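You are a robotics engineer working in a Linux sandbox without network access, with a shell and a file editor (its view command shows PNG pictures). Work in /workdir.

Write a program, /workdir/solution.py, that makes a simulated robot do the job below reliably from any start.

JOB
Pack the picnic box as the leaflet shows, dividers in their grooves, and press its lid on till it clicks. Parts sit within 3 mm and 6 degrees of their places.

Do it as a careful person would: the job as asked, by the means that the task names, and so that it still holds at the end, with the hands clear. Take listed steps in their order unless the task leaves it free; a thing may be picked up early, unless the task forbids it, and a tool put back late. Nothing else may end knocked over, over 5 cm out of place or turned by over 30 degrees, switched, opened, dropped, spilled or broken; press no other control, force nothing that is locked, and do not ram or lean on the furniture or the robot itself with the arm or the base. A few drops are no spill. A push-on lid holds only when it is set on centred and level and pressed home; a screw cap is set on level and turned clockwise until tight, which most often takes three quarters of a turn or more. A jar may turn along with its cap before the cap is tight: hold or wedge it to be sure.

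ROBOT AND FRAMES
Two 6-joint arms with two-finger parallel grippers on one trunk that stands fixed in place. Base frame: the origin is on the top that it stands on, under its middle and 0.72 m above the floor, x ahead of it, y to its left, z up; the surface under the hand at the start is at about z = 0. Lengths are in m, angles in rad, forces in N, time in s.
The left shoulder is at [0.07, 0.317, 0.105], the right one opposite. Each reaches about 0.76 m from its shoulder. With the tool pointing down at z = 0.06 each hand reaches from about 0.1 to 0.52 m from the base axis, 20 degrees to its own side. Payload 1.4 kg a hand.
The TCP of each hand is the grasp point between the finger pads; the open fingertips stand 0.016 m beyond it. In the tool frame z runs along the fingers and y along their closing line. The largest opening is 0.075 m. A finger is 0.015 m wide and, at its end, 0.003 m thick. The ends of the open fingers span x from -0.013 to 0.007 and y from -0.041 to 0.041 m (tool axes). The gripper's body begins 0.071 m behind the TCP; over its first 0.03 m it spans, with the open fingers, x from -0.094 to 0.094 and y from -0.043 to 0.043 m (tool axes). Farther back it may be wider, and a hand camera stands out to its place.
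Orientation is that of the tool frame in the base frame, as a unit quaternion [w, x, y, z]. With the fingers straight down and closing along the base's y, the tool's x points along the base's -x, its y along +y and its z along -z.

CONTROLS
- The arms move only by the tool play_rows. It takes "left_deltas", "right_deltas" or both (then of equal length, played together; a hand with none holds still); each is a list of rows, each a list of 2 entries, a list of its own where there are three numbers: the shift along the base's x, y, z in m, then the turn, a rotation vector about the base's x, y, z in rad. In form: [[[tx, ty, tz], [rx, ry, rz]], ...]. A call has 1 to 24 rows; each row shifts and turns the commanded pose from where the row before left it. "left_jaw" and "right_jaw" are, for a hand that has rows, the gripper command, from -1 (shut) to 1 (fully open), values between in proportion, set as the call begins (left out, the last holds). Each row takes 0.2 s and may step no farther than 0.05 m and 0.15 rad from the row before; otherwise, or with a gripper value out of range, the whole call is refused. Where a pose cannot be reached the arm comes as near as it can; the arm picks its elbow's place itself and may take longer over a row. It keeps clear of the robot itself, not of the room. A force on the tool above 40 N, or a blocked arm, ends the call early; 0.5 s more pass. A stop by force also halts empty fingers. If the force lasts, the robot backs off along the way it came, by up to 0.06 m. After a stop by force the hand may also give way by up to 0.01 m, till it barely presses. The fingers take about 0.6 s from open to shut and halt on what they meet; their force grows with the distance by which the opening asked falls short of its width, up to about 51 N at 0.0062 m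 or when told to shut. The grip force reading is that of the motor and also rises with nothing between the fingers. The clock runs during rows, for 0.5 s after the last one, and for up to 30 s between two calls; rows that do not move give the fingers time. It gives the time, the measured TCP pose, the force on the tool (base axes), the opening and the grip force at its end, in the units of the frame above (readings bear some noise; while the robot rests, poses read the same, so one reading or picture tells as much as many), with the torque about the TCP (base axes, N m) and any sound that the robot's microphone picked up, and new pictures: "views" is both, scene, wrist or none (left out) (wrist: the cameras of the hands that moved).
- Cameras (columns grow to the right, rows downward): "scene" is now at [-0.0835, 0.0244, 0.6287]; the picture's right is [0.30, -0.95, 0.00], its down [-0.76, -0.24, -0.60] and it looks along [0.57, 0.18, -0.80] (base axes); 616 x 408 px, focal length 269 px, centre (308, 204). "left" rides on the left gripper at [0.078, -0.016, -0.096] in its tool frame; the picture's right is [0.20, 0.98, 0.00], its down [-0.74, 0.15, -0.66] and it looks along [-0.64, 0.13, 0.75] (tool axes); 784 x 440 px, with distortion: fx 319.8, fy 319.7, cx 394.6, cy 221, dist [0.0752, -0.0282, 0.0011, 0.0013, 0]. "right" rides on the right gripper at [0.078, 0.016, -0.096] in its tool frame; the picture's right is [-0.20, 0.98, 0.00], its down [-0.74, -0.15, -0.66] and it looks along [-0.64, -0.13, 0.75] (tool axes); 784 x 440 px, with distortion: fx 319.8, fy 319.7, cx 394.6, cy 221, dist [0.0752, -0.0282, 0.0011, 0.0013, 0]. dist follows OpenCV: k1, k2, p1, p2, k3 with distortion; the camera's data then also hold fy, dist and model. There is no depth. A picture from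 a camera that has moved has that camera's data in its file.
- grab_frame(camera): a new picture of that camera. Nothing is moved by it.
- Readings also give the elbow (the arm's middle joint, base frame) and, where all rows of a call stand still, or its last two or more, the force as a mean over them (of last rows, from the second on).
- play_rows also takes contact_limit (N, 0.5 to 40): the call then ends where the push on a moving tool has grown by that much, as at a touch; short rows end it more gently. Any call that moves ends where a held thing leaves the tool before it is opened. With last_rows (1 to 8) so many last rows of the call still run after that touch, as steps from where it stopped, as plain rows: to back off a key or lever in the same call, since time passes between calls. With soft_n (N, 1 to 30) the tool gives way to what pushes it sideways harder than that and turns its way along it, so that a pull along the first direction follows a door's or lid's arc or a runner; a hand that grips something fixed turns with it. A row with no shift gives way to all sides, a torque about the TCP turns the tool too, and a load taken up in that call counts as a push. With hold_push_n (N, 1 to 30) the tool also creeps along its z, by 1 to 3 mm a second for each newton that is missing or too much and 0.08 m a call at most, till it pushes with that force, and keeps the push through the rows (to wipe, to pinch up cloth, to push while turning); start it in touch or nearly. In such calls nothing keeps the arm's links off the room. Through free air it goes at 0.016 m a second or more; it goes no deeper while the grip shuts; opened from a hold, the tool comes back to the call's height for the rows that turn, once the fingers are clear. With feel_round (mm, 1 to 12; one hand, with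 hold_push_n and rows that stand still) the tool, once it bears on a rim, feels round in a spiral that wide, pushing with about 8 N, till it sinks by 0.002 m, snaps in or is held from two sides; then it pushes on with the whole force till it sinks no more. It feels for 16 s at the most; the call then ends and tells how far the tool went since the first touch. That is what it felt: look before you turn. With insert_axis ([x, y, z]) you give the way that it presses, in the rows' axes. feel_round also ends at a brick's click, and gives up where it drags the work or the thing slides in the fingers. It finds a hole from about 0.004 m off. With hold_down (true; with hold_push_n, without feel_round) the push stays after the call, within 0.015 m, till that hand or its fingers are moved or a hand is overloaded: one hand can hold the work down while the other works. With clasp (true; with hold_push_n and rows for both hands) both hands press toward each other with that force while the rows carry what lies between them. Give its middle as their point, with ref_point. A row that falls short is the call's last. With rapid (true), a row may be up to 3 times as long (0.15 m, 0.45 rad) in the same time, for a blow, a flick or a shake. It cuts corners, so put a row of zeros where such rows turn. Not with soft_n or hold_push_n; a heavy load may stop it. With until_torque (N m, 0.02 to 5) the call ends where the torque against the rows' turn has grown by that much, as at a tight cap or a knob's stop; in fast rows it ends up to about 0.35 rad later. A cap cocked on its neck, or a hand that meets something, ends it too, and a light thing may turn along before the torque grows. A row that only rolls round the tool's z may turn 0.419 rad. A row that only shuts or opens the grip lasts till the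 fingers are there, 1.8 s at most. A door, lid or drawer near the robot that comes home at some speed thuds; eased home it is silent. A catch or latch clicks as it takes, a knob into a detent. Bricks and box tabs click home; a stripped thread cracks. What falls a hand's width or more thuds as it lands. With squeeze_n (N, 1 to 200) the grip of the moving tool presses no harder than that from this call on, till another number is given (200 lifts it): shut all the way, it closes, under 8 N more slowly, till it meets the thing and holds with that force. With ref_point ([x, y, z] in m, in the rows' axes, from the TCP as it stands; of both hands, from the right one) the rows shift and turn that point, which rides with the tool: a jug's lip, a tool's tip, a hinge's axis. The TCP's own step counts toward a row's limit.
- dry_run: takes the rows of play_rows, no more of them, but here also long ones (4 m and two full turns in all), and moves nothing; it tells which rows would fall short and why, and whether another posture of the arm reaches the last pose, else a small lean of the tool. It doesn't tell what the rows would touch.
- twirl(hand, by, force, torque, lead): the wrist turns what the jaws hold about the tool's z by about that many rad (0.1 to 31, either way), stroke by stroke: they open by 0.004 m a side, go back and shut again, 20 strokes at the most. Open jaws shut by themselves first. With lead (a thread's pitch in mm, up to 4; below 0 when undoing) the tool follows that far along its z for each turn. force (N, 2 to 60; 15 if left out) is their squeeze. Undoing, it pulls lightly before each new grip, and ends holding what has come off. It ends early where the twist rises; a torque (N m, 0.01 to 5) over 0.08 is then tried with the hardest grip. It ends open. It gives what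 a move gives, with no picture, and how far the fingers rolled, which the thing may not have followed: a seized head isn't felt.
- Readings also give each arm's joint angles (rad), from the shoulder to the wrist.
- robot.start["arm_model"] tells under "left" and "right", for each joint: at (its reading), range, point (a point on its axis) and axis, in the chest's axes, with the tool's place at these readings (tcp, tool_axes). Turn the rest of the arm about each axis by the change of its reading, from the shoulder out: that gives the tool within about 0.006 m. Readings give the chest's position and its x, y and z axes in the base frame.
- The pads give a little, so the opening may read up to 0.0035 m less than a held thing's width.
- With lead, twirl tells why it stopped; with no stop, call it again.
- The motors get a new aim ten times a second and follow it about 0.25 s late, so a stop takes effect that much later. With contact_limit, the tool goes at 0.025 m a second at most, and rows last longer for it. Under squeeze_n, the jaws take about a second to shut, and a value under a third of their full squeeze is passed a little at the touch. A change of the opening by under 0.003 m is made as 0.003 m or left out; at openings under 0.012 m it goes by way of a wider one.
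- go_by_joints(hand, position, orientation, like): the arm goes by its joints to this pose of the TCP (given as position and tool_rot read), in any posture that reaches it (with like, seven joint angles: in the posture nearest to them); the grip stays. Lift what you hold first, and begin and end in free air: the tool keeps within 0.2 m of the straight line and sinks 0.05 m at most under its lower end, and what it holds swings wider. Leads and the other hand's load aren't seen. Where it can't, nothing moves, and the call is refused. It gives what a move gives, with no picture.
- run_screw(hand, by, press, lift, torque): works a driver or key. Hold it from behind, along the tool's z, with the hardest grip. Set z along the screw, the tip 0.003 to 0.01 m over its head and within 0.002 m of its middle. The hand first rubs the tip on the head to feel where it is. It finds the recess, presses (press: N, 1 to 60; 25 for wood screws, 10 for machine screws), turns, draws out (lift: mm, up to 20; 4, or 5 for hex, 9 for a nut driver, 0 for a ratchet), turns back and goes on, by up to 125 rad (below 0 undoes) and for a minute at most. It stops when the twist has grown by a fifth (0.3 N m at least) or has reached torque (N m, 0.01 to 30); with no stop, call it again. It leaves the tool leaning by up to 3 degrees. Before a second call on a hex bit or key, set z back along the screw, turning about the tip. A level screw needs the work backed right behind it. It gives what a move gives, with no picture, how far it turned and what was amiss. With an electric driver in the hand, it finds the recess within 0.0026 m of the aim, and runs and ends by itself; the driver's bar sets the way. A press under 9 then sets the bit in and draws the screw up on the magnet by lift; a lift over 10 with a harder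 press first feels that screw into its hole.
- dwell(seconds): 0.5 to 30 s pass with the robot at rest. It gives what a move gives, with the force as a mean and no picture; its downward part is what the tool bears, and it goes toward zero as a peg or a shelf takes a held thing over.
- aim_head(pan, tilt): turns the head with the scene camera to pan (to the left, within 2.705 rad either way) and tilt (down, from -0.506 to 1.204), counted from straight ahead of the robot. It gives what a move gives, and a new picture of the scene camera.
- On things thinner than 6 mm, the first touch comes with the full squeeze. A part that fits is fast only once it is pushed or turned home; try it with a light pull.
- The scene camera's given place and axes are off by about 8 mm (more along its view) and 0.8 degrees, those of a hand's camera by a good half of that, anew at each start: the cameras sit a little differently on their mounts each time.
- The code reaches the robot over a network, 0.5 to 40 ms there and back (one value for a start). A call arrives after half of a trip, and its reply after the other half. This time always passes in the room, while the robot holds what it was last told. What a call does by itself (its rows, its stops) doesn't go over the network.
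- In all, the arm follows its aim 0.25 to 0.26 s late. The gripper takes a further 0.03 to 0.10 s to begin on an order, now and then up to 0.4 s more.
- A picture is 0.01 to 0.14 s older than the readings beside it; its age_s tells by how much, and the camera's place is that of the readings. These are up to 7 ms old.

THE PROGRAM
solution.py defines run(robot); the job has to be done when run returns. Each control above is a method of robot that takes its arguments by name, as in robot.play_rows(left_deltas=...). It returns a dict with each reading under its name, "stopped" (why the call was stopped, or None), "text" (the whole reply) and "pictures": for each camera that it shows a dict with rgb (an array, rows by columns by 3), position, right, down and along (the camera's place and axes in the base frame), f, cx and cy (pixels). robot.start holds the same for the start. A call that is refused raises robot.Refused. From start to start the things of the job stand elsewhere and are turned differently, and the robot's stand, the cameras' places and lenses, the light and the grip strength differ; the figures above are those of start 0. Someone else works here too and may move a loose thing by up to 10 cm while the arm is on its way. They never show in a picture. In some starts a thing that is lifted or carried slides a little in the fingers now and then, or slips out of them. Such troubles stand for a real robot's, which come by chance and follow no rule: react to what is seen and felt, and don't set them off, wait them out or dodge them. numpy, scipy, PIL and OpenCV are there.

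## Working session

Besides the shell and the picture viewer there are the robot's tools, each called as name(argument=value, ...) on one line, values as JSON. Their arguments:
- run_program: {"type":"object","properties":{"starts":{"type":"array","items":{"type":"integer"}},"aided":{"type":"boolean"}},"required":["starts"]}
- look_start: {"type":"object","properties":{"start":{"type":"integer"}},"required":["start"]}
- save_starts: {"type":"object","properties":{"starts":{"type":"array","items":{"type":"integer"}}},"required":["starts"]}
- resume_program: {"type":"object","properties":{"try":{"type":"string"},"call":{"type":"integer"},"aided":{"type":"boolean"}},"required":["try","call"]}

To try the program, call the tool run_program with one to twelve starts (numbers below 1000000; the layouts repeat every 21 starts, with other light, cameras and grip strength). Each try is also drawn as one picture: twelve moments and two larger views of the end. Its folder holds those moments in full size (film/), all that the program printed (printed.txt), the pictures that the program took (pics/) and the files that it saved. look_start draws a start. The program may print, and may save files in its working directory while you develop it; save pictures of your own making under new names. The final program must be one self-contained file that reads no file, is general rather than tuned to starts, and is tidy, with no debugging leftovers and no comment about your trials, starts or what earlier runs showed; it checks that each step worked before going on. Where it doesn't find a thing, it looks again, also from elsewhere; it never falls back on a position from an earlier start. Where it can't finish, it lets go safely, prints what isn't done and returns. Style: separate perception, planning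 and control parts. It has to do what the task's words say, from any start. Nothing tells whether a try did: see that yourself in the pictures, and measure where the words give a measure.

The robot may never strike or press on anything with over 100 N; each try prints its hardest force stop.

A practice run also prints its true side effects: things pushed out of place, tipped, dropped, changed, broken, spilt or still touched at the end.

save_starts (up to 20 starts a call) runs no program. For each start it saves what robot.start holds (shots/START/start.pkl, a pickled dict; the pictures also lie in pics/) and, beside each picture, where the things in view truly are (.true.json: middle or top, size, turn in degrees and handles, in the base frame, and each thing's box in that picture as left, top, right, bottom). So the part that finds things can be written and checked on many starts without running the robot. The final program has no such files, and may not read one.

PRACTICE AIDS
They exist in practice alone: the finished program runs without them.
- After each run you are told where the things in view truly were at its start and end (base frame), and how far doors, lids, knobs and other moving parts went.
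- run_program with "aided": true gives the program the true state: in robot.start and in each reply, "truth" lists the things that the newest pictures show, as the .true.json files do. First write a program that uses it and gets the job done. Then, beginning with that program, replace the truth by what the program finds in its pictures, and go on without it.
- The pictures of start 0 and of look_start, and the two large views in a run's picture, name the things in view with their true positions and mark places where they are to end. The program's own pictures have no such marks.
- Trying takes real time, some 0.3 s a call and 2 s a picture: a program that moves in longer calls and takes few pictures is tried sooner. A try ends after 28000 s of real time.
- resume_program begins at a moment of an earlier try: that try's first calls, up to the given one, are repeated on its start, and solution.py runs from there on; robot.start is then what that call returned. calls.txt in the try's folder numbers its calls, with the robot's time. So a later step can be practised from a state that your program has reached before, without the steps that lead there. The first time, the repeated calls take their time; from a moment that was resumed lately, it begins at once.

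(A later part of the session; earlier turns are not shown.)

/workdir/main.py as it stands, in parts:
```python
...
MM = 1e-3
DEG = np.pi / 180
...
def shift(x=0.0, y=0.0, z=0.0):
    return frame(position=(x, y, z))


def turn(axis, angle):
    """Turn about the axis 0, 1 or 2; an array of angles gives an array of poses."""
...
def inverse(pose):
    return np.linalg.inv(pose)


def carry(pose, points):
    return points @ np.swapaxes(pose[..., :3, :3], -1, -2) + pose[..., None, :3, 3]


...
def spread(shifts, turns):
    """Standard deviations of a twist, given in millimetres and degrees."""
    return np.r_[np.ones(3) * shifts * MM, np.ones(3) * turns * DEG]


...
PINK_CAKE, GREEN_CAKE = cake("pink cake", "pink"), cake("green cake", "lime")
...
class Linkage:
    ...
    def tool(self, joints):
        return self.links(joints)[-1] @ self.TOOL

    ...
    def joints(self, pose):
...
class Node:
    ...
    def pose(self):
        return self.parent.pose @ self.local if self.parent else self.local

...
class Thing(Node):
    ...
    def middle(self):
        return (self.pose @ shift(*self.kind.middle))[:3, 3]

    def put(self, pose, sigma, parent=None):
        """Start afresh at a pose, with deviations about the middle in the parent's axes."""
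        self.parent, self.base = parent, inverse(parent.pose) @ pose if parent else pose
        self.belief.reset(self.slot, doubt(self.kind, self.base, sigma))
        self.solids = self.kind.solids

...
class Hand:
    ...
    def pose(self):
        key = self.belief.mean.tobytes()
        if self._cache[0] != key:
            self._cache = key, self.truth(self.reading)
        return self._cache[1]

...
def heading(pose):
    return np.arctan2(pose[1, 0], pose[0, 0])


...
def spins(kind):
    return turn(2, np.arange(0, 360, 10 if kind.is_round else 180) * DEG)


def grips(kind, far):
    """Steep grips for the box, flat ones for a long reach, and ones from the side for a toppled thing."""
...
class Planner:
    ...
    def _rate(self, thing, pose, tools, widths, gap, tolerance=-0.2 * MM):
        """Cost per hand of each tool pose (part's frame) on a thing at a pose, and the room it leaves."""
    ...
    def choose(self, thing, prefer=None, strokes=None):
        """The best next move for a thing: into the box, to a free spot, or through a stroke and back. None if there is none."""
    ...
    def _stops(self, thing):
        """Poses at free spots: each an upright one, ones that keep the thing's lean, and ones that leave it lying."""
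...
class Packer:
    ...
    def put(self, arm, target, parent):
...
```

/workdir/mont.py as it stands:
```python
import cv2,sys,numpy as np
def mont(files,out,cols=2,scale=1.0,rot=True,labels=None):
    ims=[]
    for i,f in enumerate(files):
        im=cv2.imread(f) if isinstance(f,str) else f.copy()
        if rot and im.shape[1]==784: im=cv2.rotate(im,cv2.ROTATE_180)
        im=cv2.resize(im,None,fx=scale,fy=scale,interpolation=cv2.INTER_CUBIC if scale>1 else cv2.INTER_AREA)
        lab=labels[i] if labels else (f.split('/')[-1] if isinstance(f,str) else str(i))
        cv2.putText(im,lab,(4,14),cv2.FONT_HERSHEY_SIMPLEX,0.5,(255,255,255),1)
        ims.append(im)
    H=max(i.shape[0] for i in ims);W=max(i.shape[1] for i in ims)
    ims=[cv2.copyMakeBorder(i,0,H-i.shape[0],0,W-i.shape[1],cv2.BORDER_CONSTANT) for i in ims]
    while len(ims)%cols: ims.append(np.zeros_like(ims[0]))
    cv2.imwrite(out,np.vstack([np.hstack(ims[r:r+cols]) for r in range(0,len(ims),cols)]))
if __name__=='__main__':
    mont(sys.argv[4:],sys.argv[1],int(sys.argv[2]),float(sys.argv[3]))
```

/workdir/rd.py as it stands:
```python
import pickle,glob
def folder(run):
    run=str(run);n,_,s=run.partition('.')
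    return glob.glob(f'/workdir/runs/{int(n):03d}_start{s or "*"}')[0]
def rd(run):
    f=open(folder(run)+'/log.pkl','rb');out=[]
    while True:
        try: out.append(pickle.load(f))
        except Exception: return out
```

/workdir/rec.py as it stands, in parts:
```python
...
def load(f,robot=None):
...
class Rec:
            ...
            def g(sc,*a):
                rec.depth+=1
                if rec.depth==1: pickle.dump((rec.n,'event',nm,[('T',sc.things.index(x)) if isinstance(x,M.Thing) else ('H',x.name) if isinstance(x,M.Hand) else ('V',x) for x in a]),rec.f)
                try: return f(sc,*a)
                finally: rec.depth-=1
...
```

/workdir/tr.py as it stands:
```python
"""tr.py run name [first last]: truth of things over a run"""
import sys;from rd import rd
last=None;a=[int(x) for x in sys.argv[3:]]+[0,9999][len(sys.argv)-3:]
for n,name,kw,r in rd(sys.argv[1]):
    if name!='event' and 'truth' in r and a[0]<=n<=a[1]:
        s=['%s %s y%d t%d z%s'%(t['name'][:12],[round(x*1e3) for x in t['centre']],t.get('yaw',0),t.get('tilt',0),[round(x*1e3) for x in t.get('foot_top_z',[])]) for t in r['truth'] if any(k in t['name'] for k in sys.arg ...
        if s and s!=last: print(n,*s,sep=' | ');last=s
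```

```bash
cd /workdir && grep -v "look \|slide\|travel" runs/036_start97/dev.txt | awk '$1>=330' | cut -c1-170 | head -120
```

```text
 331  441.6  1065 pick green cake left [12.8  0.6] [127.6 254.7  14.8] tilt 37 False
 335  457.1  1080 BARRED left hand would fall short: row 9 (row 9: the arm would meet the robot's body; short by 0.037 m and 0.0 rad; no clear posture reac
 335  457.1  1081 SETBACK no grip reaches it
 335  457.1  1081 ===  green cake
 336  457.1  1082 BARRED left hand would fall short: row 7, 8 (row 7: the arm would meet the robot's body; short by 0.015 m and 0.122 rad; no clear posture
 340  464.9  1103 pick green cake left [12.5  0.2] [127.  251.1  14.7] tilt 38 False
 345  483.7  1128 SETBACK no grip reaches it
 345  483.7  1128 ===  green cake
 346  483.7  1130 BARRED left hand would fall short: row 8 (row 8: the arm would meet the robot's body; short by 0.015 m and 0.052 rad; no clear posture re
 351  496.8  1157 pick green cake left [11.7  1.2] [128.  250.4  14.7] tilt 38 False
 357  515.4  1193 BARRED left hand would fall short: row 9 (row 9: the arm would meet the robot's body; short by 0.014 m and 0.0 rad; no clear posture reac
 357  515.4  1193 SETBACK no grip reaches it
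 357  515.4  1193 ===  green cake
 358  515.4  1195 BARRED left hand would fall short: row 8 (row 8: the arm would meet the robot's body; short by 0.015 m and 0.052 rad; no clear posture re
 363  534.5  1217 pick green cake left [11.6  1.1] [127.9 249.8  14.7] tilt 36 False
 366  547.8  1230 BARRED left hand would fall short: row 9 (row 9: the arm would meet the robot's body; short by 0.005 m and 0.0 rad; no clear posture reac
 366  547.8  1231 SETBACK no grip reaches it
 366  547.8  1231 ===  green cake
 367  547.8  1232 BARRED left hand would fall short: row 7, 8 (row 7: the arm would meet the robot's body; short by 0.012 m and 0.105 rad; no clear posture
 371  555.6  1254 pick green cake left [9.1 4. ] [130.  249.   14.8] tilt 38 False
 379  583.9  1287    miss [ -0.3  -0.6  -0.3  -5.4 -10.5 -26.5]
 381  586.2  1291    miss [ -1.4   1.9  -2.8 -12.8 -12.2 -30.7]
 383  587.9  1295    miss [ -2.1   3.1  -3.1  -9.  -12.6 -32.4]
 385  589.6  1299    miss [ -2.    2.8  -3.3  -9.6 -12.7 -34.3]
 386  591.3  1301  nip 7.4 1 2.3 0.8
 389  594.1  1306 bring room -0.49953776814952444
 393  601.0  1321    miss [ -2.3  -0.9 -21.7 -40.5 -20.5   3.3]
 395  602.8  1327    miss [ -1.6  -0.9 -22.1 -39.9 -24.    4.3]
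 395  602.8  1327 SETBACK the hand does not get where it should
 395  602.8  1327 ===  green cake
 398  605.6  1333  holds 27.0 29.78392857142857 [0.1, 0.0, 0.1]
 401  607.9  1342 bring room -0.47770783123912436
 405  612.5  1356    miss [ -6.1  -0.6 -27.  -55.3  14.3  -0.9]
 407  614.5  1362    miss [ -5.5  -0.9 -26.4 -46.9   9.4  -5.8]
 407  614.5  1362 SETBACK the hand does not get where it should
 407  614.5  1362 ===  green cake
 407  614.5  1362 end
```

View /workdir/runs/036_start97/film.png

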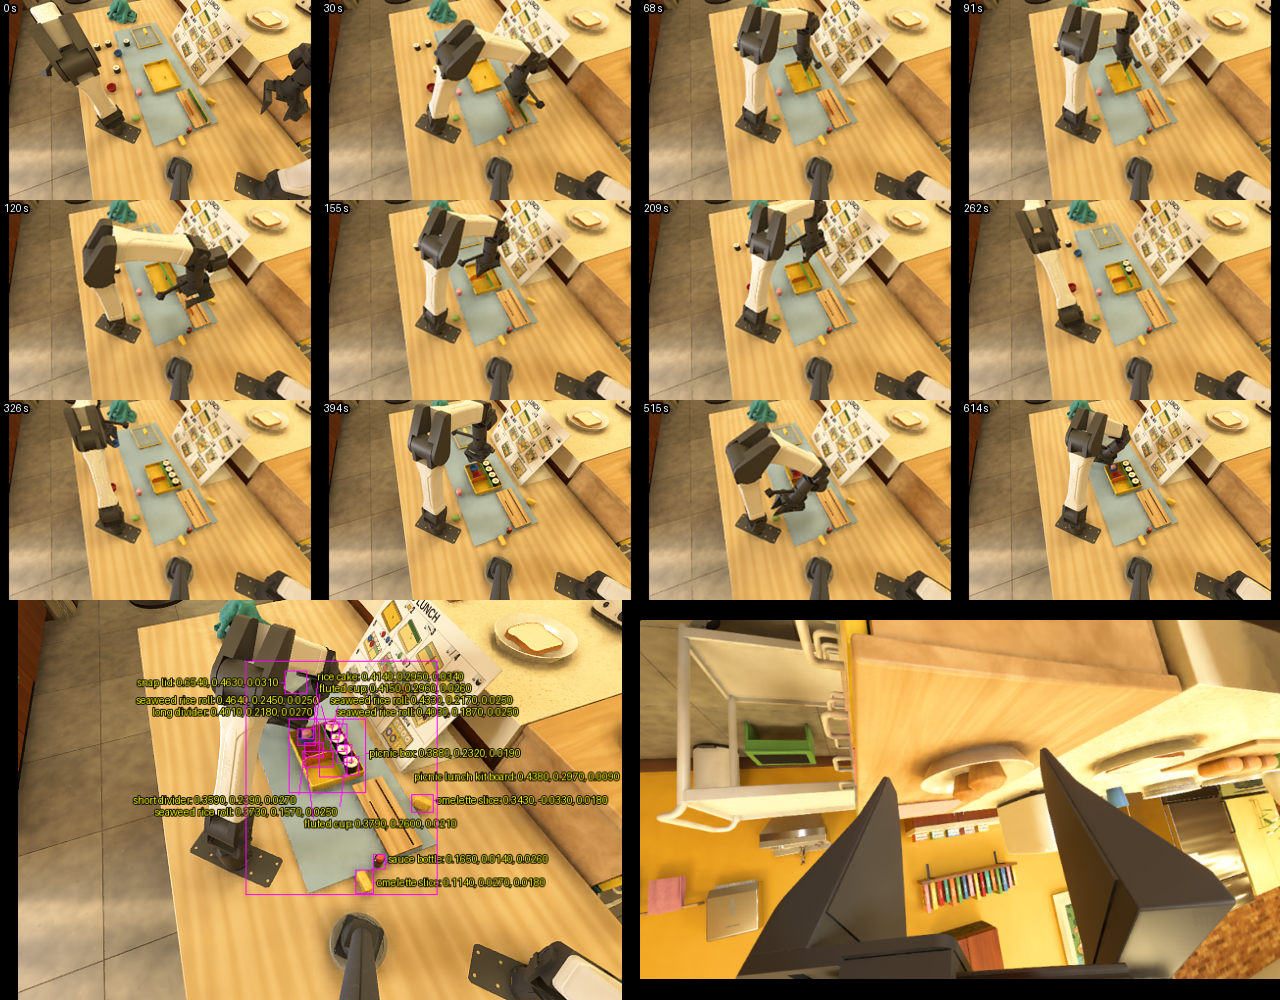

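```bash
cd /workdir && awk '$1>=296 && $1<=335' runs/036_start97/dev.txt | grep -v "slide\|travel" | cut -c1-190 | head -70;  awk '$1>=371' runs/036_start97/dev.txt | cut -c1-190 | head -60
```

```text
 296  390.6   975   look left 0.6s mat 0.94/217 | box 0.95/278 | long divider 1.00/46 | short divider 0.94/33 | pink cake 0.19/52
 298  393.6   979   look scene 0.1s omelette 0.95/40 | trunk 0.86/35 | pink cake found  0.90/40
 301  397.6   984   look left 0.4s mat 1.00/139 | box 0.97/243 | long divider 0.96/51 | pink cake found  0.98/44
 301  397.6   985 pick pink cake left [ 0.8 10. ] [252.1 298.6  22.6] tilt 1 True
 304  399.9   989   look left 0.4s mat 1.00/180 | box 0.96/249 | long divider 0.97/61 | pink cake 1.00/51
 307  403.0   995   look left 0.3s mat 0.99/176 | box 0.96/250 | long divider 0.94/47 | pink cake 1.00/58
 307  403.0   995    miss [ 0.6 -0.5 -0.3  1.5 -2.9 11. ]
 309  405.3   999   look left 0.3s mat 0.96/149 | box 0.97/217 | long divider 1.00/36 | pink cake 0.98/64
 309  405.3   999    miss [ 0.5  0.7 -0.9  2.9  5.  12.6]
 310  407.6  1001  nip 10.8 1 3.9 0.8
 313  410.2  1005 bring room 4.8172086903473454
 315  414.0  1012   look left 0.4s mat 1.00/214 | box 0.96/382 | long divider 1.00/50 | short divider 0.94/33 | pink cake 1.00/45
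 315  414.0  1012    entry [0. 0. 0.]
 317  416.2  1018   look left 0.4s mat 0.98/216 | box 0.93/376 | long divider 1.00/58 | short divider 0.94/34 | pink cake 1.00/45
 317  416.2  1018    miss [ 0.3  0.9 -0.1  6.   1.9  0.3]
 319  418.8  1023   look left 0.5s mat 0.96/132 | box 0.93/414 | long divider 0.94/65 | short divider 0.85/33 | pink cake 0.88/33
 319  418.8  1023    miss [ 1.1 -0.3  0.6  3.  -0.6 -2.6]
 321  420.9  1028   look left 0.7s mat 0.96/133 | box 0.95/424 | long divider 0.98/66 | short divider 0.82/33 | pink cake 0.74/34
 321  420.9  1028    miss [ 0.3 -0.6 -0.   0.6  0.3 -0.7]
 324  424.0  1034   look left 0.7s mat 0.99/213 | box 0.95/417 | long divider 1.00/78 | short divider 0.91/32 | pink cake 1.00/46
 324  424.0  1034 DONE pink cake 0.15 [-0.4 -0.1  0.  -0.4  0.4 -0. ]
 324  424.0  1034 ===  pink cake
 324  424.0  1034 PACKED pink cake 0.15
 324  424.0  1034 ===  green cake
 324  424.0  1035 SETBACK no grip reaches it
 324  424.0  1035 ===  green cake
 325  424.0  1036 BARRED left hand would fall short: row 8 (row 8: the arm would meet the robot's body; short by 0.031 m and 0.14 rad; no clear posture rea
 331  441.6  1058   look right 2.5s fingers 0.90/167 | REGAIN 0.85! 0.26/108 | mat 0.96/98 | box 0.81/289 | long divider 0.67/61 | short divider 0.76/74 | green cake found 0.98/42
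 331  441.6  1065 pick green cake left [12.8  0.6] [127.6 254.7  14.8] tilt 37 False
 335  457.1  1080 BARRED left hand would fall short: row 9 (row 9: the arm would meet the robot's body; short by 0.037 m and 0.0 rad; no clear posture reac
 335  457.1  1081 SETBACK no grip reaches it
 335  457.1  1081 ===  green cake
 371  555.6  1243   look right 0.6s fingers 0.93/167 | mat 0.96/78 | box 0.89/184 | long divider 0.64/22 | short divider 1.00/70 | green cake found 0.87/45
 371  555.6  1254 pick green cake left [9.1 4. ] [130.  249.   14.8] tilt 38 False
 373  572.5  1268    travel [-0.7 -0.6 -1.2 -1.   0.5 -8.5]
 375  577.5  1272    travel [-1.5  0.2  1.3  4.2  1.7  2.4]
 376  577.5  1275   look left 0.2s mat 0.98/197 | green cake 0.86/37
 378  583.9  1285    slide [ 0.6  0.6  0.   2.1 -2.   0.6] [-1.   1.1 -0.2]
 379  583.9  1287   look left 0.2s mat 0.91/148 | green cake 0.91/58
 379  583.9  1287    miss [ -0.3  -0.6  -0.3  -5.4 -10.5 -26.5]
 380  586.2  1290    slide [ 1.5 -2.5  2.6  3.2  9.8 14.2] [-0.6  0.7 -0.5]
 381  586.2  1291   look left 0.2s mat 0.85/140 | green cake 0.90/69
 381  586.2  1291    miss [ -1.4   1.9  -2.8 -12.8 -12.2 -30.7]
 382  587.9  1293    slide [ 1.9 -2.8  3.1  5.4 10.9 28.2] [-0.3  0.1  0.7]
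 383  587.9  1295   look left 0.2s mat 0.83/143 | green cake 0.91/69
 383  587.9  1295    miss [ -2.1   3.1  -3.1  -9.  -12.6 -32.4]
 384  589.6  1297    slide [ 1.9 -2.9  3.2  5.8 11.7 29.1] [ 0.9  0.  -0.5]
 385  589.6  1299   look left 0.1s mat 0.85/141 | green cake 0.93/69
 385  589.6  1299    miss [ -2.    2.8  -3.3  -9.6 -12.7 -34.3]
 386  591.3  1301  nip 7.4 1 2.3 0.8
 388  594.1  1305    slide [ 2.6 -3.1  1.6 -0.1  3.7 20.1] [ 0.9  1.4 -1. ]
 389  594.1  1306 bring room -0.49953776814952444
 390  597.1  1310    travel [ -0.6   4.2  -2.    2.5  -9.  -34.7]
 391  597.1  1313   look left 1.2s mat 1.00/188 | box 0.87/71 | short divider 1.00/18 | green cake 0.70/44 | lid 0.99/271
 392  601.0  1319    slide [ 1.3  0.9 18.5 38.9 27.8  6.7] [ 3.3  0.  22.2]
 393  601.0  1321   look left 0.2s mat 1.00/188 | green cake 0.86/43 | lid 0.99/147
 393  601.0  1321    miss [ -2.3  -0.9 -21.7 -40.5 -20.5   3.3]
 394  602.8  1325    slide [ 1.6  1.1 21.4 40.6 25.8  0.5] [ 3.4 -1.3 27. ]
 395  602.8  1327   look left 0.2s mat 1.00/189 | green cake 0.82/44 | lid 0.99/146
 395  602.8  1327    miss [ -1.6  -0.9 -22.1 -39.9 -24.    4.3]
 395  602.8  1327 SETBACK the hand does not get where it should
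 395  602.8  1327 ===  green cake
 398  605.6  1333  holds 27.0 29.78392857142857 [0.1, 0.0, 0.1]
 399  605.6  1335   look left 0.4s mat 1.00/188 | green cake 0.77/44 | lid 0.99/146
 400  607.9  1341    slide [ 2.1 -3.7  1.9  5.5  4.5 27.6] [-0.6  1.3 -0.7]
 401  607.9  1342 bring room -0.47770783123912436
 402  609.3  1344    travel [ -1.1   2.9  -0.2   6.  -16.5 -26.4]
 403  609.3  1347   look left 0.5s mat 0.97/259 | box 0.98/56 | green cake 0.78/46 | lid 0.94/253
 404  612.5  1354    slide [ 3.9  1.5 22.2 49.7 -1.6  7.5] [ 2.8 -1.7 28.3]
 405  612.5  1356   look left 0.4s mat 0.99/218 | green cake 0.77/44 | lid 0.92/255
 405  612.5  1356    miss [ -6.1  -0.6 -27.  -55.3  14.3  -0.9]
 406  614.5  1360    slide [ 5.5  1.1 23.6 49.  -3.5  5.2] [ 1.9 -1.8 29.3]
 407  614.5  1362   look left 0.3s mat 0.99/219 | green cake 0.77/43 | lid 0.95/256
 407  614.5  1362    miss [ -5.5  -0.9 -26.4 -46.9   9.4  -5.8]
 407  614.5  1362 SETBACK the hand does not get where it should
 407  614.5  1362 ===  green cake
 407  614.5  1362 end
```

```bash
cd /workdir && cat replay.py rv.py t_plan.py; ls runs/036_start97/snap | grep cp | tail -12 | tr '\n' ' '
```

```text
"""replay.py run [first last] : rerun the perception over a run's log, from the checkpoint before first"""
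import sys,glob,time,pickle,rec
import main as M
from main import *
from rd import rd,folder
NAME={'roll':'seaweed rice roll','blue cup':'fluted cup','red cup':'fluted cup','pink cake':'rice cake','green cake':'rice cake','omelette':'omelette slice','bottle':'sauce bottle','lid':'snap lid','box':'picnic box'}
def replay(run,last=9999,first=0):
    d=folder(run);L=rd(run);sc=None
    cp=max([int(f[-8:-4]) for f in glob.glob(d+'/snap/cp*.pkl') if int(f[-8:-4])<=first],default=0)
    def look(n):
        for f in glob.glob(f'{d}/snap/{n:04d}?.pkl'):
            yield rec.load(f)
    if cp: sc=rec.load(f'{d}/snap/cp{cp:04d}.pkl').scene
    for n,name,kw,r in L:
        if n>last: return
        if cp and n<=cp: continue
        if name=='event':
            getattr(sc,kw)(*[sc.things[v] if k=='T' else sc.hands[v] if k=='H' else v for k,v in r]);continue
        if name=='start':
            s=int(d.split('start')[-1]);old,nm,data,tr=next(look(0));st=dict(r);st['pictures']={}
            for h in HANDS:
                P=old.hands[h].reading@old.hands[h].camera.base;st['pictures'][h]=dict(right=P[:3,0],down=P[:3,1],along=P[:3,2],position=P[:3,3])
            sc=Scene(st)
        elif name not in('grab_frame','dry_run'): sc.read(r)
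        for old,nm,data,truth in look(n):
            for kd in(ROLL,OMELETTE):
                I=[i for i,t in enumerate(sc.things) if t.kind is kd];A=[sc.things[i] for i in I];B=[old.things[i] for i in I]
                def dist(a,b): return (norm(a.middle-b.middle).clip(max=.1) if a.known and b.known else .05*(a.known!=b.known))+(isinstance(a.parent,Hand)!=isinstance(b.parent,Hand))
                for i,a in zip(I,min(itertools.permutations(A),key=lambda p:sum(dist(a,b) for a,b in zip(p,B)))): sc.things[i]=a
            for a,b in zip(sc.things,old.things):
                if b.known and b.sure and not b.parent and a.kind.small and not a.parent and not(a.known and norm(a.middle-b.middle)<.02): a.put(b.pose,spread(3,4));a.sure=True;a.seen,a.missed=sc.count,-1
            sc.focus=None if old.focus is None else sc.things[old.things.index(old.focus)]
            sc.parts[:]=[sc.things[old.things.index(t)] for t in old.parts]
            for a,b in zip(sc.things,old.things):
                if b.packed and not a.packed and a.kind in DIVIDERS: sc.settle(a,Planner(sc).place(a))
                a.packed=b.packed
            t=time.time();sc.observe(nm,data);sc.dt=time.time()-t;yield n,nm,sc,truth
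def short(k): return k if k=='WIDE' else ''.join(w[0] for w in k.split()[:2]).upper()+'*'*('found' in k) if ' ' in k.split(' found')[0] else k.split()[0][:3]+'*'*('found' in k)
def inbox(sc,t,truth):
    """estimated and true middle in the box frame, mm"""
    b=[x for x in truth or [] if x['name']=='picnic box']
    if not b or not t.known: return None
    B=shift(*b[0]['centre'][:2],.006)@turn(2,b[0]['yaw']*DEG);e=carry(inverse(sc.box.pose),t.middle[None])[0]
    c=[(carry(inverse(B),np.array([x['centre']]))[0],x) for x in truth if x['name']==NAME.get(t.kind.name,t.kind.name)]
    if not c: return None
    p,x=min(c,key=lambda q:norm(q[0]-e));return e*1e3,p*1e3,x
def fmt(v): return '('+' '.join('%.1f'%x for x in v)+')'
if __name__=='__main__':
    a=[int(x) for x in sys.argv[2:]]+[0,9999][len(sys.argv)-2:]
    for n,nm,sc,truth in replay(sys.argv[1],a[1],a[0]):
        if n>=a[0]:
            t=sc.focus;q=t and t is not sc.box and inbox(sc,t,truth)
            ex=f" {'H' if isinstance(t.parent,Hand) else 'B' if t.parent else 'T'} err{fmt(q[0]-q[1])} true{fmt(q[1])} t{np.arccos(min(1,abs(t.pose[2,2])))/DEG:.0f}/{q[2]['tilt']}" if q else ''
            print(n,nm[0]+ex,' '.join(f'{short(k)}{m.support*100:.0f}' if m else k for k,m in sc.fits if (m or k=='WIDE') and k!='mat'),flush=True)
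"""rv.py run scale w h idx[:x:y].. : replay with current code and draw overlays to v/a.png"""
import sys
from replay import *
from mont import mont
s=float(sys.argv[2]);w,h=int(sys.argv[3]),int(sys.argv[4]);ids={int(a.split(':')[0]):[int(v) for v in a.split(':')[1:]] or ([392,220] if w>700 else [385,290]) for a in sys.argv[5:]};ims=[];lab=[]
for n,nm,sc,truth in replay(sys.argv[1],max(ids),min(ids)):
    if n in ids:
        x,y=ids[n];im=cv2.cvtColor((255*(sc.picture.rgb.clip(0,255)/255)**.8).astype('u1'),cv2.COLOR_RGB2BGR)
        if sc.close: im=cv2.rotate(im,cv2.ROTATE_180)
        x0,y0=x-w//2,y-h//2
        im=cv2.resize(cv2.copyMakeBorder(im,200,200,200,200,0)[y0+200:y0+200+h,x0+200:x0+200+w],None,fx=s,fy=s,interpolation=cv2.INTER_CUBIC)
        for _,m in sc.fits:
            if m is None: continue
            o,e,st,miss,sw=m.dbg
            for u,k,dd in zip(o.pixels,st,miss):
                if sc.close: u=sc.picture.size-1-u
                cv2.circle(im,tuple(np.round((u-(x0,y0)+.5)*s-.5).astype(int)),1,(0,255,0) if k>.1 and abs(dd)<.5 else (255,255,0) if k>.1 and abs(dd)<1 else (255,0,255),-1)
        ims.append(im);lab.append(str(n))
mont(ims,'/workdir/v/a.png',max(1,int(1600/(w*s))) if len(ims)>1 else 1,1,labels=lab,rot=False)
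from main import *
import pickle,glob,time,json,sys
np.set_printoptions(linewidth=200,suppress=True,precision=2)
NAME={'roll':'seaweed rice roll','blue cup':'fluted cup','red cup':'fluted cup','pink cake':'rice cake','green cake':'rice cake','omelette':'omelette slice','bottle':'sauce bottle','lid':'snap lid'}
def world(n):
    st=pickle.load(open(f'shots/{n}/start.pkl','rb'));sc=Scene(st);tr=[]
    for m in range(n,70,21):
        for f in glob.glob(f'shots/{m}/pics/*.true.json'):
            for t in json.load(open(f))['things']:
                if 'size' in t and not any(t['name']==x['name'] and norm(np.array(t['centre'])-x['centre'])<.01 for x in tr): tr.append(t)
    straight=st['left_position'][0]>.3;M=shift(.35,-.03)@turn(2,-90*DEG) if straight else shift(.438,.297)@turn(2,-135*DEG);s=spread(1,1)
    sc.mat.put(M,s);sc.box.put(M@shift(.072,.01,.006),s);sc.rack.put(M@shift(.295,.075,.006),s);sc.leaflet.put(M@shift(y=.18)@turn(0,-30*DEG),s);sc.cloth.put(M@shift(-.54,-.08),s)
    for t in sc.parts+[sc.lid]:
        c=[x for x in tr if x['name']==NAME.get(t.kind.name,t.kind.name)]
        if c: x=c[0];tr.remove(x);t.put(shift(*x['centre'])@turn(2,x['yaw']*DEG)@turn(1,90*DEG*(x['tilt']>60))@shift(*-t.kind.middle),s)
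    return sc
for n in ([int(a) for a in sys.argv[1:]] or range(21)) if __name__=="__main__" else []:
    sc=world(n);pl=Planner(sc);o='';t0=time.time()
    for t in sc.parts+[sc.lid]:
        o+=' '+''.join(w[0] for w in t.kind.name.split()).upper()+':'
        for k in range(4):
            if not t.known: o+='?';break
            mv=pl.choose(t)
            if mv is None: o+='NONE(%.2f)'%norm(t.middle-mv0) if 0 else 'NONE';break
            z=mv.tool[:3,2];p=np.degrees(np.arctan2(-mv.tool[2,0]*-1,-mv.tool[2,2]))
            o+=f'{mv.hand.name[0]}{p:.0f}/{mv.cost[0]:.1f}'
            t.put(mv.hand.pose@inverse(mv.tool),spread(1,1),mv.hand);mv.hand.width=mv.width;mv.hand.held=t
            tg=pl.place(t) if mv.spot is None else mv.spot;r=pl.set_down(mv.hand,tg,mv.width);mv.hand.held=None
            if r is None: o+='NOSET';break
            r=tg@r[0],r[1]
            if mv.spot is None:
                if len(sys.argv)>1: P=inverse(sc.box.pose)@r[0]@mv.tool;o+=f'[fin{heading(P)/DEG%360-180:.0f} tip{(P@shift(z=.0158))[2,3]*1e3:.0f} room{r[1]*1e3:.1f}]'
                break
            t.put(r[0],spread(1,1));o+='>'
        t.put(pl.place(t),spread(1,1),sc.box)
    print(n,f'{time.time()-t0:.0f}s',o,flush=True)
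cp0186.pkl cp0207.pkl cp0234.pkl cp0256.pkl cp0278.pkl cp0292.pkl cp0324.pkl cp0335.pkl cp0345.pkl cp0357.pkl cp0366.pkl cp0395.pkl 
```

```bash
cd /workdir && grep -n "class Linkage" -A75 src/d_scene.py src/a_geom.py | cut -d- -f3- | cut -c1-170; cat > a.py <<'E'
import rec,sys
from main import *
pk=rec.load('runs/036_start97/snap/cp0395.pkl');sc=pk.scene;h=sc.hands['left']
np.set_printoptions(precision=3)
print(h.pose);print(h.linkage.joints(h.reading)); print(pk.move.spot)
for t in sc.things:
    if t.known: print(t.kind.name,t.middle*1e3, 'tool frame',carry(inverse(h.pose),t.middle[None])[0]*1e3)
E
python3 a.py
```

```text
[[-0.31   0.924 -0.224  0.409]
 [ 0.68   0.38   0.627  0.428]
 [ 0.664  0.042 -0.747  0.055]
 [ 0.     0.     0.     1.   ]]
[-0.027  0.694  1.496  1.286  0.685 -1.023]
[[-0.091  0.931 -0.353  0.41 ]
 [ 0.101  0.362  0.927  0.419]
 [ 0.991  0.049 -0.127  0.023]
 [ 0.     0.     0.     1.   ]]
mat [440.473 298.903   3.01 ] tool frame [-132.054  -21.763  -48.68 ]
box [390.553 234.294  19.226] tool frame [-149.781  -91.751  -90.115]
long divider [403.71  220.273  27.169] tool frame [-158.126  -84.583 -107.772]
short divider [361.707 240.992  27.147] tool frame [-131.024 -115.531  -85.382]
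roll [435.969 218.081  25.325] tool frame [-170.839  -55.683 -114.98 ]
roll [376.031 158.373  25.406] tool frame [-192.84  -133.746 -139.058]
roll [406.599 188.595  25.414] tool frame [-181.742  -94.019 -126.959]
roll [467.043 246.691  25.289] tool frame [-161.025  -16.103 -103.971]
blue cup [419.593 296.245  21.586] tool frame [-115.057  -41.287  -59.547]
red cup [383.102 261.909  21.564] tool frame [-127.128  -88.05   -72.889]
pink cake [419.081 297.028  29.446] tool frame [-109.146  -41.132  -64.809]
green cake [406.373 434.813  43.478] tool frame [-2.131  0.047 13.899]
omelette [345.521 -30.966  18.99 ] tool frame [-316.486 -234.121 -246.097]
omelette [119.265  23.053  11.835] tool frame [-214.358 -422.991 -156.326]
bottle [167.128  16.772  26.71 ] tool frame [-223.589 -380.52  -182.066]
lid [656.12  465.778  31.155] tool frame [-66.642 242.082 -13.326]
leaflet [633.329 123.71  129.045] tool frame [-227.352   95.222 -295.67 ]
rack [284.712  35.9    12.002] tool frame [-256.78  -265.214 -185.384]
cloth [818.818 735.801  22.504] tool frame [ 60.937 494.624 125.971]
trunk [  0.027   0.006 299.979] tool frame [  -1.76  -529.806 -359.226]
```

```bash
cd /workdir && ls runs/036_start97/film; python3 -c "
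import cv2,glob
f=sorted(glob.glob('runs/036_start97/film/*'));print([(x,cv2.imread(x).shape) for x in f[-4:]])
im=cv2.imread([x for x in f if 'scene' in x or True][11]);cv2.imwrite('v/a.png',cv2.resize(im[20:300,150:430],None,fx=3,fy=3,interpolation=cv2.INTER_CUBIC))"
```

```text
00_0s.png
01_30s.png
02_68s.png
03_91s.png
04_120s.png
05_155s.png
06_209s.png
07_262s.png
08_326s.png
09_394s.png
10_515s.png
11_614s.png
[('runs/036_start97/film/08_326s.png', (400, 640, 3)), ('runs/036_start97/film/09_394s.png', (400, 640, 3)), ('runs/036_start97/film/10_515s.png', (400, 640, 3)), ('runs/036_start97/film/11_614s.png', (400, 640, 3))]
```

```bash
cd /workdir && ls -d runs/*start13 runs/*start34 runs/*start55 runs/*start76 2>/dev/null; for d in runs/03*start13; do grep "pick green\|SETBACK" $d/dev.txt | cut -c1-150; done; python3 tr.py 36.97 "cake" 0 0; python3 tr.py 36.97 "cake" 376 376; grep -n "def take" -A32 src/d_scene.py; python3 -c "
import cv2
a=cv2.imread('runs/036_start97/film/00_0s.png')[170:330,160:360];import glob
f=sorted(glob.glob('runs/036_start97/pics/*'));f=[x for x in f if x.endswith('png')];print(f[-12:])
cv2.imwrite('v/a.png',cv2.resize(a,None,fx=4,fy=4,interpolation=cv2.INTER_CUBIC))"
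```

```text
runs/017_start13
runs/018_start13
runs/019_start13
runs/028_start13
0 | rice cake [252, 296, 22] y130 t0 z[6, 37] | rice cake [128, 247, 14] y43 t99 z[-8, 36]
376 | rice cake [417, 295, 30] y28 t0 z[14, 45] | rice cake [128, 247, 14] y43 t99 z[-8, 36]
255:    def take(self, hand, thing, planned, width, pose=None):
256-        """Note that a hand has closed on a thing of some width, about as planned (thing in the tool's frame)."""
257-        held = pinched(thing.kind, inverse(hand.pose) @ (thing.pose if pose is None else pose), planned)
258-        turns = np.array([2, 3, 2]) if thing.kind.small else np.array([0.7, 0.7, 0.4])
259-        thing.put(hand.pose @ held, spread(np.array([1.2, 0.3, 0.7]), turns) * in_sight(thing.kind), hand)
260-        hand.held, hand.girth = thing, width
261-
262-    def seat(self, hand, level):
263-        """Note that what a hand holds has been pushed flat against the floor of the box."""
264-        thing = hand.held
265-        there = inverse(self.box.pose) @ thing.pose
266-        pose = self.box.pose @ resting(thing.kind, turn(2, heading(there)), (*carry(there, thing.kind.middle[None])[0, :2], level))
267-        self.take(hand, thing, inverse(hand.pose) @ pose, hand.girth, pose)
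268-
269-    def leave(self, hand, parent, level):
270-        """Note that a hand has let go of what it held, on a level in the box or on the table."""
271-        thing, hand.held = hand.held, None
272-        pose, sigma = thing.pose, spread(2, 4)
273-        if abs(pose[2, 2]) > 0.9:
274-            upright = turn(2, heading(pose)) @ turn(0, np.pi * (pose[2, 2] < 0))
275-            pose = resting(thing.kind, upright, (*thing.middle[:2], level))
276-            sigma = spread(np.array([1.5, 1.5, 0.25]), np.array([1.2, 1.2, 3]) * (1 if thing.kind.small else 0.4))
277-        thing.put(pose, sigma, parent)
278-        if parent:
279-            self.jostle()
280-
281-    def settle(self, thing, pose):
282-        """Note that a divider is held by its grooves, at a pose that they fix."""
283-        thing.put(pose, spread(np.array([0.3, 0.3, 0.1]), np.array([0.5, 0.5, 0.2])), self.box)
284-
285-    def lose(self, thing):
286-        """Note that a thing is no longer where it was believed to be."""
287-        if isinstance(thing.parent, Hand):
['runs/036_start97/pics/420_left.png', 'runs/036_start97/pics/423_left.png', 'runs/036_start97/pics/425_left.png', 'runs/036_start97/pics/427_left.png', 'runs/036_start97/pics/429_left.png', 'runs/036_start97/pics/435_left.png', 'runs/036_start97/pics/437_left.png', 'runs/036_start97/pics/439_left.png', 'runs/036_start97/pics/443_left.png', 'runs/036_start97/pics/448_left.png', 'runs/036_start97/pics/450_left.png', 'runs/036_start97/pics/452_left.png']grep: runs/03*start13/dev.txt: No such file or directory
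```

View /workdir/v/a.png

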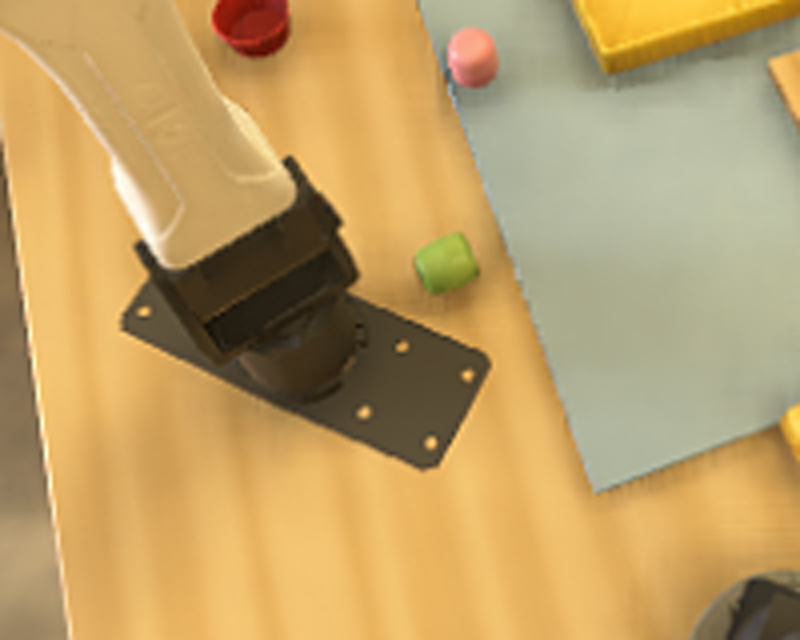

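```bash
cd /workdir && cat > a.py <<'E'
import rec,sys,time
from main import *
pk=rec.load('runs/036_start97/snap/cp0395.pkl');pk=rec.load('runs/036_start97/snap/cp0366.pkl');sc=pk.scene;pl=pk.planner
t=[t for t in sc.parts if t.kind is GREEN_CAKE][0];np.set_printoptions(precision=2)
print(t.pose,t.middle,pl.barred)
t.put(shift(.128,.247,.0146)@turn(2,heading(t.pose@turn(1,-90*DEG)))@turn(1,90*DEG)@shift(*-t.kind.middle),spread(1,1));print(t.pose)
opts=grips(t.kind,False);tools=spins(t.kind)@np.array([g.tool for g in opts])[:,None];spans=np.array([[g.span] for g in opts])
pick,room=pl._rate(t,t.pose,tools,spans,3.5*MM)
for h in (0,1):
    c=pick[h].min(-1)
    for i in np.argsort(c)[:10]:
        if c[i]<1e3:
            P=t.pose@tools[i,pick[h,i].argmin()];print(h,i,'%.1f'%c[i],'room %.1f'%(room[i,pick[h,i].argmin()]*1e3),'z',P[:3,2],'x',P[:3,0],'own z',opts[i].tool[:3,2])
print([s[0][:3,3] for s in pl._stops(t)])
t0=time.time();m=pl.choose(t);print(m.hand.name,m.cost,m.spot,time.time()-t0)
E
python3 a.py; grep -n "class Linkage" -A70 src/*.py | cut -d: -f2- | sed 's/^src[^ ]*-[0-9]*-//' | cut -c1-170
```

```text
[[ 0.11 -0.66 -0.75  0.14]
 [-0.11 -0.75  0.65  0.24]
 [-0.99  0.01 -0.16  0.02]
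 [ 0.    0.    0.    1.  ]] [0.13 0.25 0.01] []
[[-0.   -0.65 -0.76  0.14]
 [ 0.   -0.76  0.65  0.24]
 [-1.    0.    0.    0.01]
 [ 0.    0.    0.    1.  ]]
1 82 1.2 room 3.9 z [-0.53  0.46 -0.71] x [ 0.53 -0.46 -0.71] own z [0.71 0.   0.71]
[array([0.4 , 0.43, 0.01]), array([0.17, 0.09, 0.01]), array([0.18, 0.11, 0.01])]
right (np.float64(8.810822180853798), np.float64(0.003852955268488764)) [[ 0.   -0.98  0.19  0.17]
 [ 0.    0.19  0.98  0.08]
 [-1.    0.    0.    0.02]
 [ 0.    0.    0.    1.  ]] 7.219767808914185
213:class Linkage:
    """The kinematics of one arm; all methods also take stacks of poses or joint angles."""

    AXES = (2, 1, 1, 1, 0, 2)
    LOW = np.array([-2.5, -1.535, 0.45, -1.535, -1.535, -2.059])
    HIGH = np.array([2.5, 2.059, 3.054, 1.535, 1.535, 2.059])
    SHOULDER, UPPER, FORE, BEND, WRIST = (0.02, 0, 0.105), 0.264, 0.2522, 0.24, 0.074
    SPAN = 0.504
    TOOL = DOWN @ shift(0.0446, 0, 0.166)


2], 0.0]


        angles = np.moveaxis(joints - (0, 0, self.BEND, np.pi - self.BEND, 0, 0), -1, 0)
        offsets = (self.base, self.SHOULDER, (0, 0, self.UPPER), (0, 0, self.FORE), (0, 0, -self.WRIST), (0, 0, 0))
        moves = [shift(*offset) @ turn(axis, angle) for offset, axis, angle in zip(offsets, self.AXES, angles)]
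        return list(itertools.accumulate(moves, np.matmul))


        return self.links(joints)[-1] @ self.TOOL


        """The arm's swing, the wrist's pose and pitch in the arm's plane, and the forearm's end from the shoulder."""
        wrist = pose @ inverse(self.TOOL)
3, 3] - self.base, -1, 0)
        swing = np.arctan2(y, x)
        rest = turn(2, -swing) @ wrist
        pitch = np.arctan2(rest[..., 0, 2], rest[..., 2, 2])
        out = np.hypot(x, y) + self.WRIST * np.sin(pitch) - self.SHOULDER[0]
        return swing, rest, pitch, out, z + self.WRIST * np.cos(pitch) - self.SHOULDER[2]


        """The level shift that brings a pose near enough for the elbow to stay bent."""
        swing, _, _, out, up = self._planar(pose)
        excess = (out - np.sqrt((self.SPAN ** 2 - up ** 2).clip(0))).clip(0)
        return -excess[..., None] * np.stack([np.cos(swing), np.sin(swing), 0 * swing], -1)


        swing, rest, pitch, out, up = self._planar(pose)
        cosine = (out ** 2 + up ** 2 - self.UPPER ** 2 - self.FORE ** 2) / (2 * self.UPPER * self.FORE)
        bend = np.arccos(np.clip(cosine, -1, 1))
        lean = np.arctan2(out, up) - np.arctan2(self.FORE * np.sin(bend), self.UPPER + self.FORE * np.cos(bend))
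        elbow = bend + self.BEND
        return np.stack([swing, lean, elbow, np.pi + pitch - lean - elbow, -np.arcsin(rest[..., 1, 2].clip(-1, 1)),
                         np.arctan2(rest[..., 1, 0], rest[..., 1, 1])], -1)


        """The least distance of a joint from its limit at this pose; below 0 when out of reach."""
        joints = self.joints(pose)
        return np.minimum(joints - self.LOW, self.HIGH - joints).min(-1)
```

```bash
cd /workdir && n=$(grep -n "===  lid" runs/036_start103/dev.txt | head -1 | cut -d: -f1); tail -n +$n runs/036_start103/dev.txt | cut -c1-190 | head -40; python3 tr.py 36.103 "lid" 0 0;  python3 tr.py 36.103 "lid" 495 530 | cut -c1-100
```

```text
 560  754.2  1678 ===  lid
 560  754.2  1678 pick lid left [12.   3.1] [757.7 486.3  30.5] tilt 64 False
 562  758.9  1684    travel [ 1.5 -2.4 -0.7  6.3  0.6 -3.3]
 563  758.9  1686   look left 0.1s lid 0.95/114
 565  761.1  1689    slide [ 1.3  0.4  1.6 -0.3 -4.4 -1. ] [-1.2 -0.2  1.2]
 566  761.1  1691   look left 0.1s mat 0.86/79 | lid 0.91/324
 566  761.1  1691    miss [-1.3 -1.4 -1.8 -0.8  6.1 -1.5]
 567  763.6  1695    slide [ 0.2 -1.   2.   0.1 -1.6  1.6] [-3.2 -0.4  0.1]
 568  763.6  1697   look left 0.5s mat 1.00/35 | lid 0.86/598
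 568  763.6  1697    miss [-0.5  0.9 -1.8 -1.3  2.4  0.8]
 569  765.7  1700    slide [-1.4 -0.2 -2.5 -3.4  4.  -3. ] [3.4 0.5 1.4]
 570  765.7  1702   look left 0.4s lid 0.85/634
 570  765.7  1702    miss [ 0.7  1.6  3.1  1.9 -3.6  5.2]
 571  767.7  1706    slide [ 0.  -1.2  0.5 -1.6 -0.8 -0.9] [-2.   0.2 -0.8]
 572  767.7  1707   look left 0.3s lid 0.85/605
 572  767.7  1707    miss [ 0.4  0.  -1.   1.4  0.1 -0.5]
 573  770.5  1712  holds 0.0 50.0 [35.6]
 574  772.1  1714 SETBACK the fingers did not close on it
 574  772.1  1714 ===  lid
 575  774.1  1717    slide [ 0.7 -0.7 -4.1  2.6  4.8  2.1] [-0.2 -0.2 -1.5]
 576  775.1  1721   look scene 1.4s trunk 0.56/25
 578  778.6  1725    travel [ 0.2 -1.8  2.6  2.2 -0.8 -8.6]
 579  778.6  1728   look left 1.2s mat 0.87/131
 580  783.4  1734    travel [-0.3  0.2 -0.5 -1.9  1.8 -3.6]
 581  784.6  1735    travel [ 0.7  2.3  0.8  1.7 -0.6 -2.9]
 582  785.6  1739   look scene 1.5s trunk 0.44/25 | lid found 1.17 0.81/174
 584  791.0  1747    travel [ 3.   0.7  2.1 -2.4 -5.6 -0.8]
 585  791.0  1749   look left 0.6s mat 0.95/78
 587  793.8  1754    travel [-0.2  0.3 -1.  11.5  3.6 -3.6]
 588  793.8  1757   look left 0.9s mat 0.97/120
 589  796.1  1762   look scene 1.3s 
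 590  799.2  1767   look scene 1.2s trunk 0.41/29
 591  801.9  1771   look scene 0.8s trunk 0.32/28
 593  804.8  1775    travel [-0.2  0.   2.6 -5.6  2.5  5.6]
 594  804.8  1777   look left 0.8s mat 0.93/171
 596  810.3  1784    travel [-2.1 -1.4  1.6  2.4  5.9  6.5]
 597  810.3  1787   look left 1.9s mat 1.00/125 | box 0.89/238 | long divider 1.00/79 | short divider 0.83/23
 600  818.7  1797    travel [-0.2  0.9 -0.1  0.8 -1.3  1.2]
 601  818.7  1799   look left 0.7s mat 0.91/154
 604  826.2  1808    travel [-0.9  1.7  0.1  1.4  2.6  0.3]
0 | snap lid [741, 490, 30] y142 t3 z[0, 60]
495 | snap lid [741, 490, 30] y142 t3 z[0, 60]
```

```bash
cd /workdir && grep -v "slide\|travel" runs/036_start111/dev.txt | awk '$1>=190' | cut -c1-200 | head -24;  python3 tr.py 36.111 "lid,roll" 0 0 | cut -c1-400; python3 tr.py 36.111 "lid" 1 260 | cut -c1-100 | awk '{k=$5$6; if(k!=p)print; p=k}'
```

```text
0 | seaweed rice [535, 620, 19] y166 t15 z[-2, 40] | seaweed rice [569, 740, 15] y125 t0 z[0, 30] | seaweed rice [541, 534, 21] y-135 t0 z[6, 36] | seaweed rice [368, 587, 15] y153 t0 z[0, 30] | snap lid [654, 463, 31] y-135 t0 z[6, 55]
1 | snap lid [654, 463, 31] y-135 t0 z[6, 55]
148 | snap lid [622, 550, 31] y-133 t0 z[6, 55]
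```

```bash
cd /workdir && python3 rv.py 36.103 1 784 440 563 568 572 >/dev/null; python3 tr.py 36.103 "lid" 560 600 | cut -c1-100 | head; grep -v "slide\|travel" runs/036_start111/dev.txt | tail -22 | cut -c1-200
```

```text
560 | snap lid [741, 490, 30] y142 t3 z[0, 60]
573 | snap lid [775, 491, 29] y164 t2 z[0, 59]
 162  257.3   696 SETBACK no grip reaches it
 162  257.3   696 ===  roll
 165  273.4   714   look left 0.3s fingers 0.92/180 | mat 0.79/117 | roll found 1.41 0.97/78
 165  273.4   735 SETBACK no grip reaches it
 165  273.4   735 ===  roll
 168  289.3   752   look left 0.9s fingers 0.92/180 | REGAIN 0.86 0.74/117 | mat 0.74/117 | roll found 1.44 0.99/78
 168  289.3   769 SETBACK no grip reaches it
 168  289.3   769 ===  roll
 171  304.8   793   look left 0.5s fingers 0.92/180 | mat 0.80/118 | roll found 1.44 0.97/78
 171  304.8   812 SETBACK no grip reaches it
 171  304.8   812 ===  roll
 174  321.7   835   look left 0.6s fingers 0.89/180 | mat 0.84/117 | roll found 1.18 0.71/38
 177  323.6   841   look left 0.6s fingers 0.91/180 | mat 0.81/117 | roll found 1.44 0.99/78
 177  323.6   858 SETBACK no grip reaches it
 177  323.6   858 ===  roll
 180  338.2   876   look left 0.5s fingers 0.89/180 | mat 0.77/117 | roll found 1.40 0.96/78
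 180  338.2   894 SETBACK no grip reaches it
 180  338.2   894 ===  roll
 183  354.0   910   look left 0.6s fingers 0.90/180 | mat 0.81/117 | roll found 1.42 0.97/78
 183  354.0   928 SETBACK no grip reaches it
 183  354.0   928 ===  roll
 183  354.0   928 end
```

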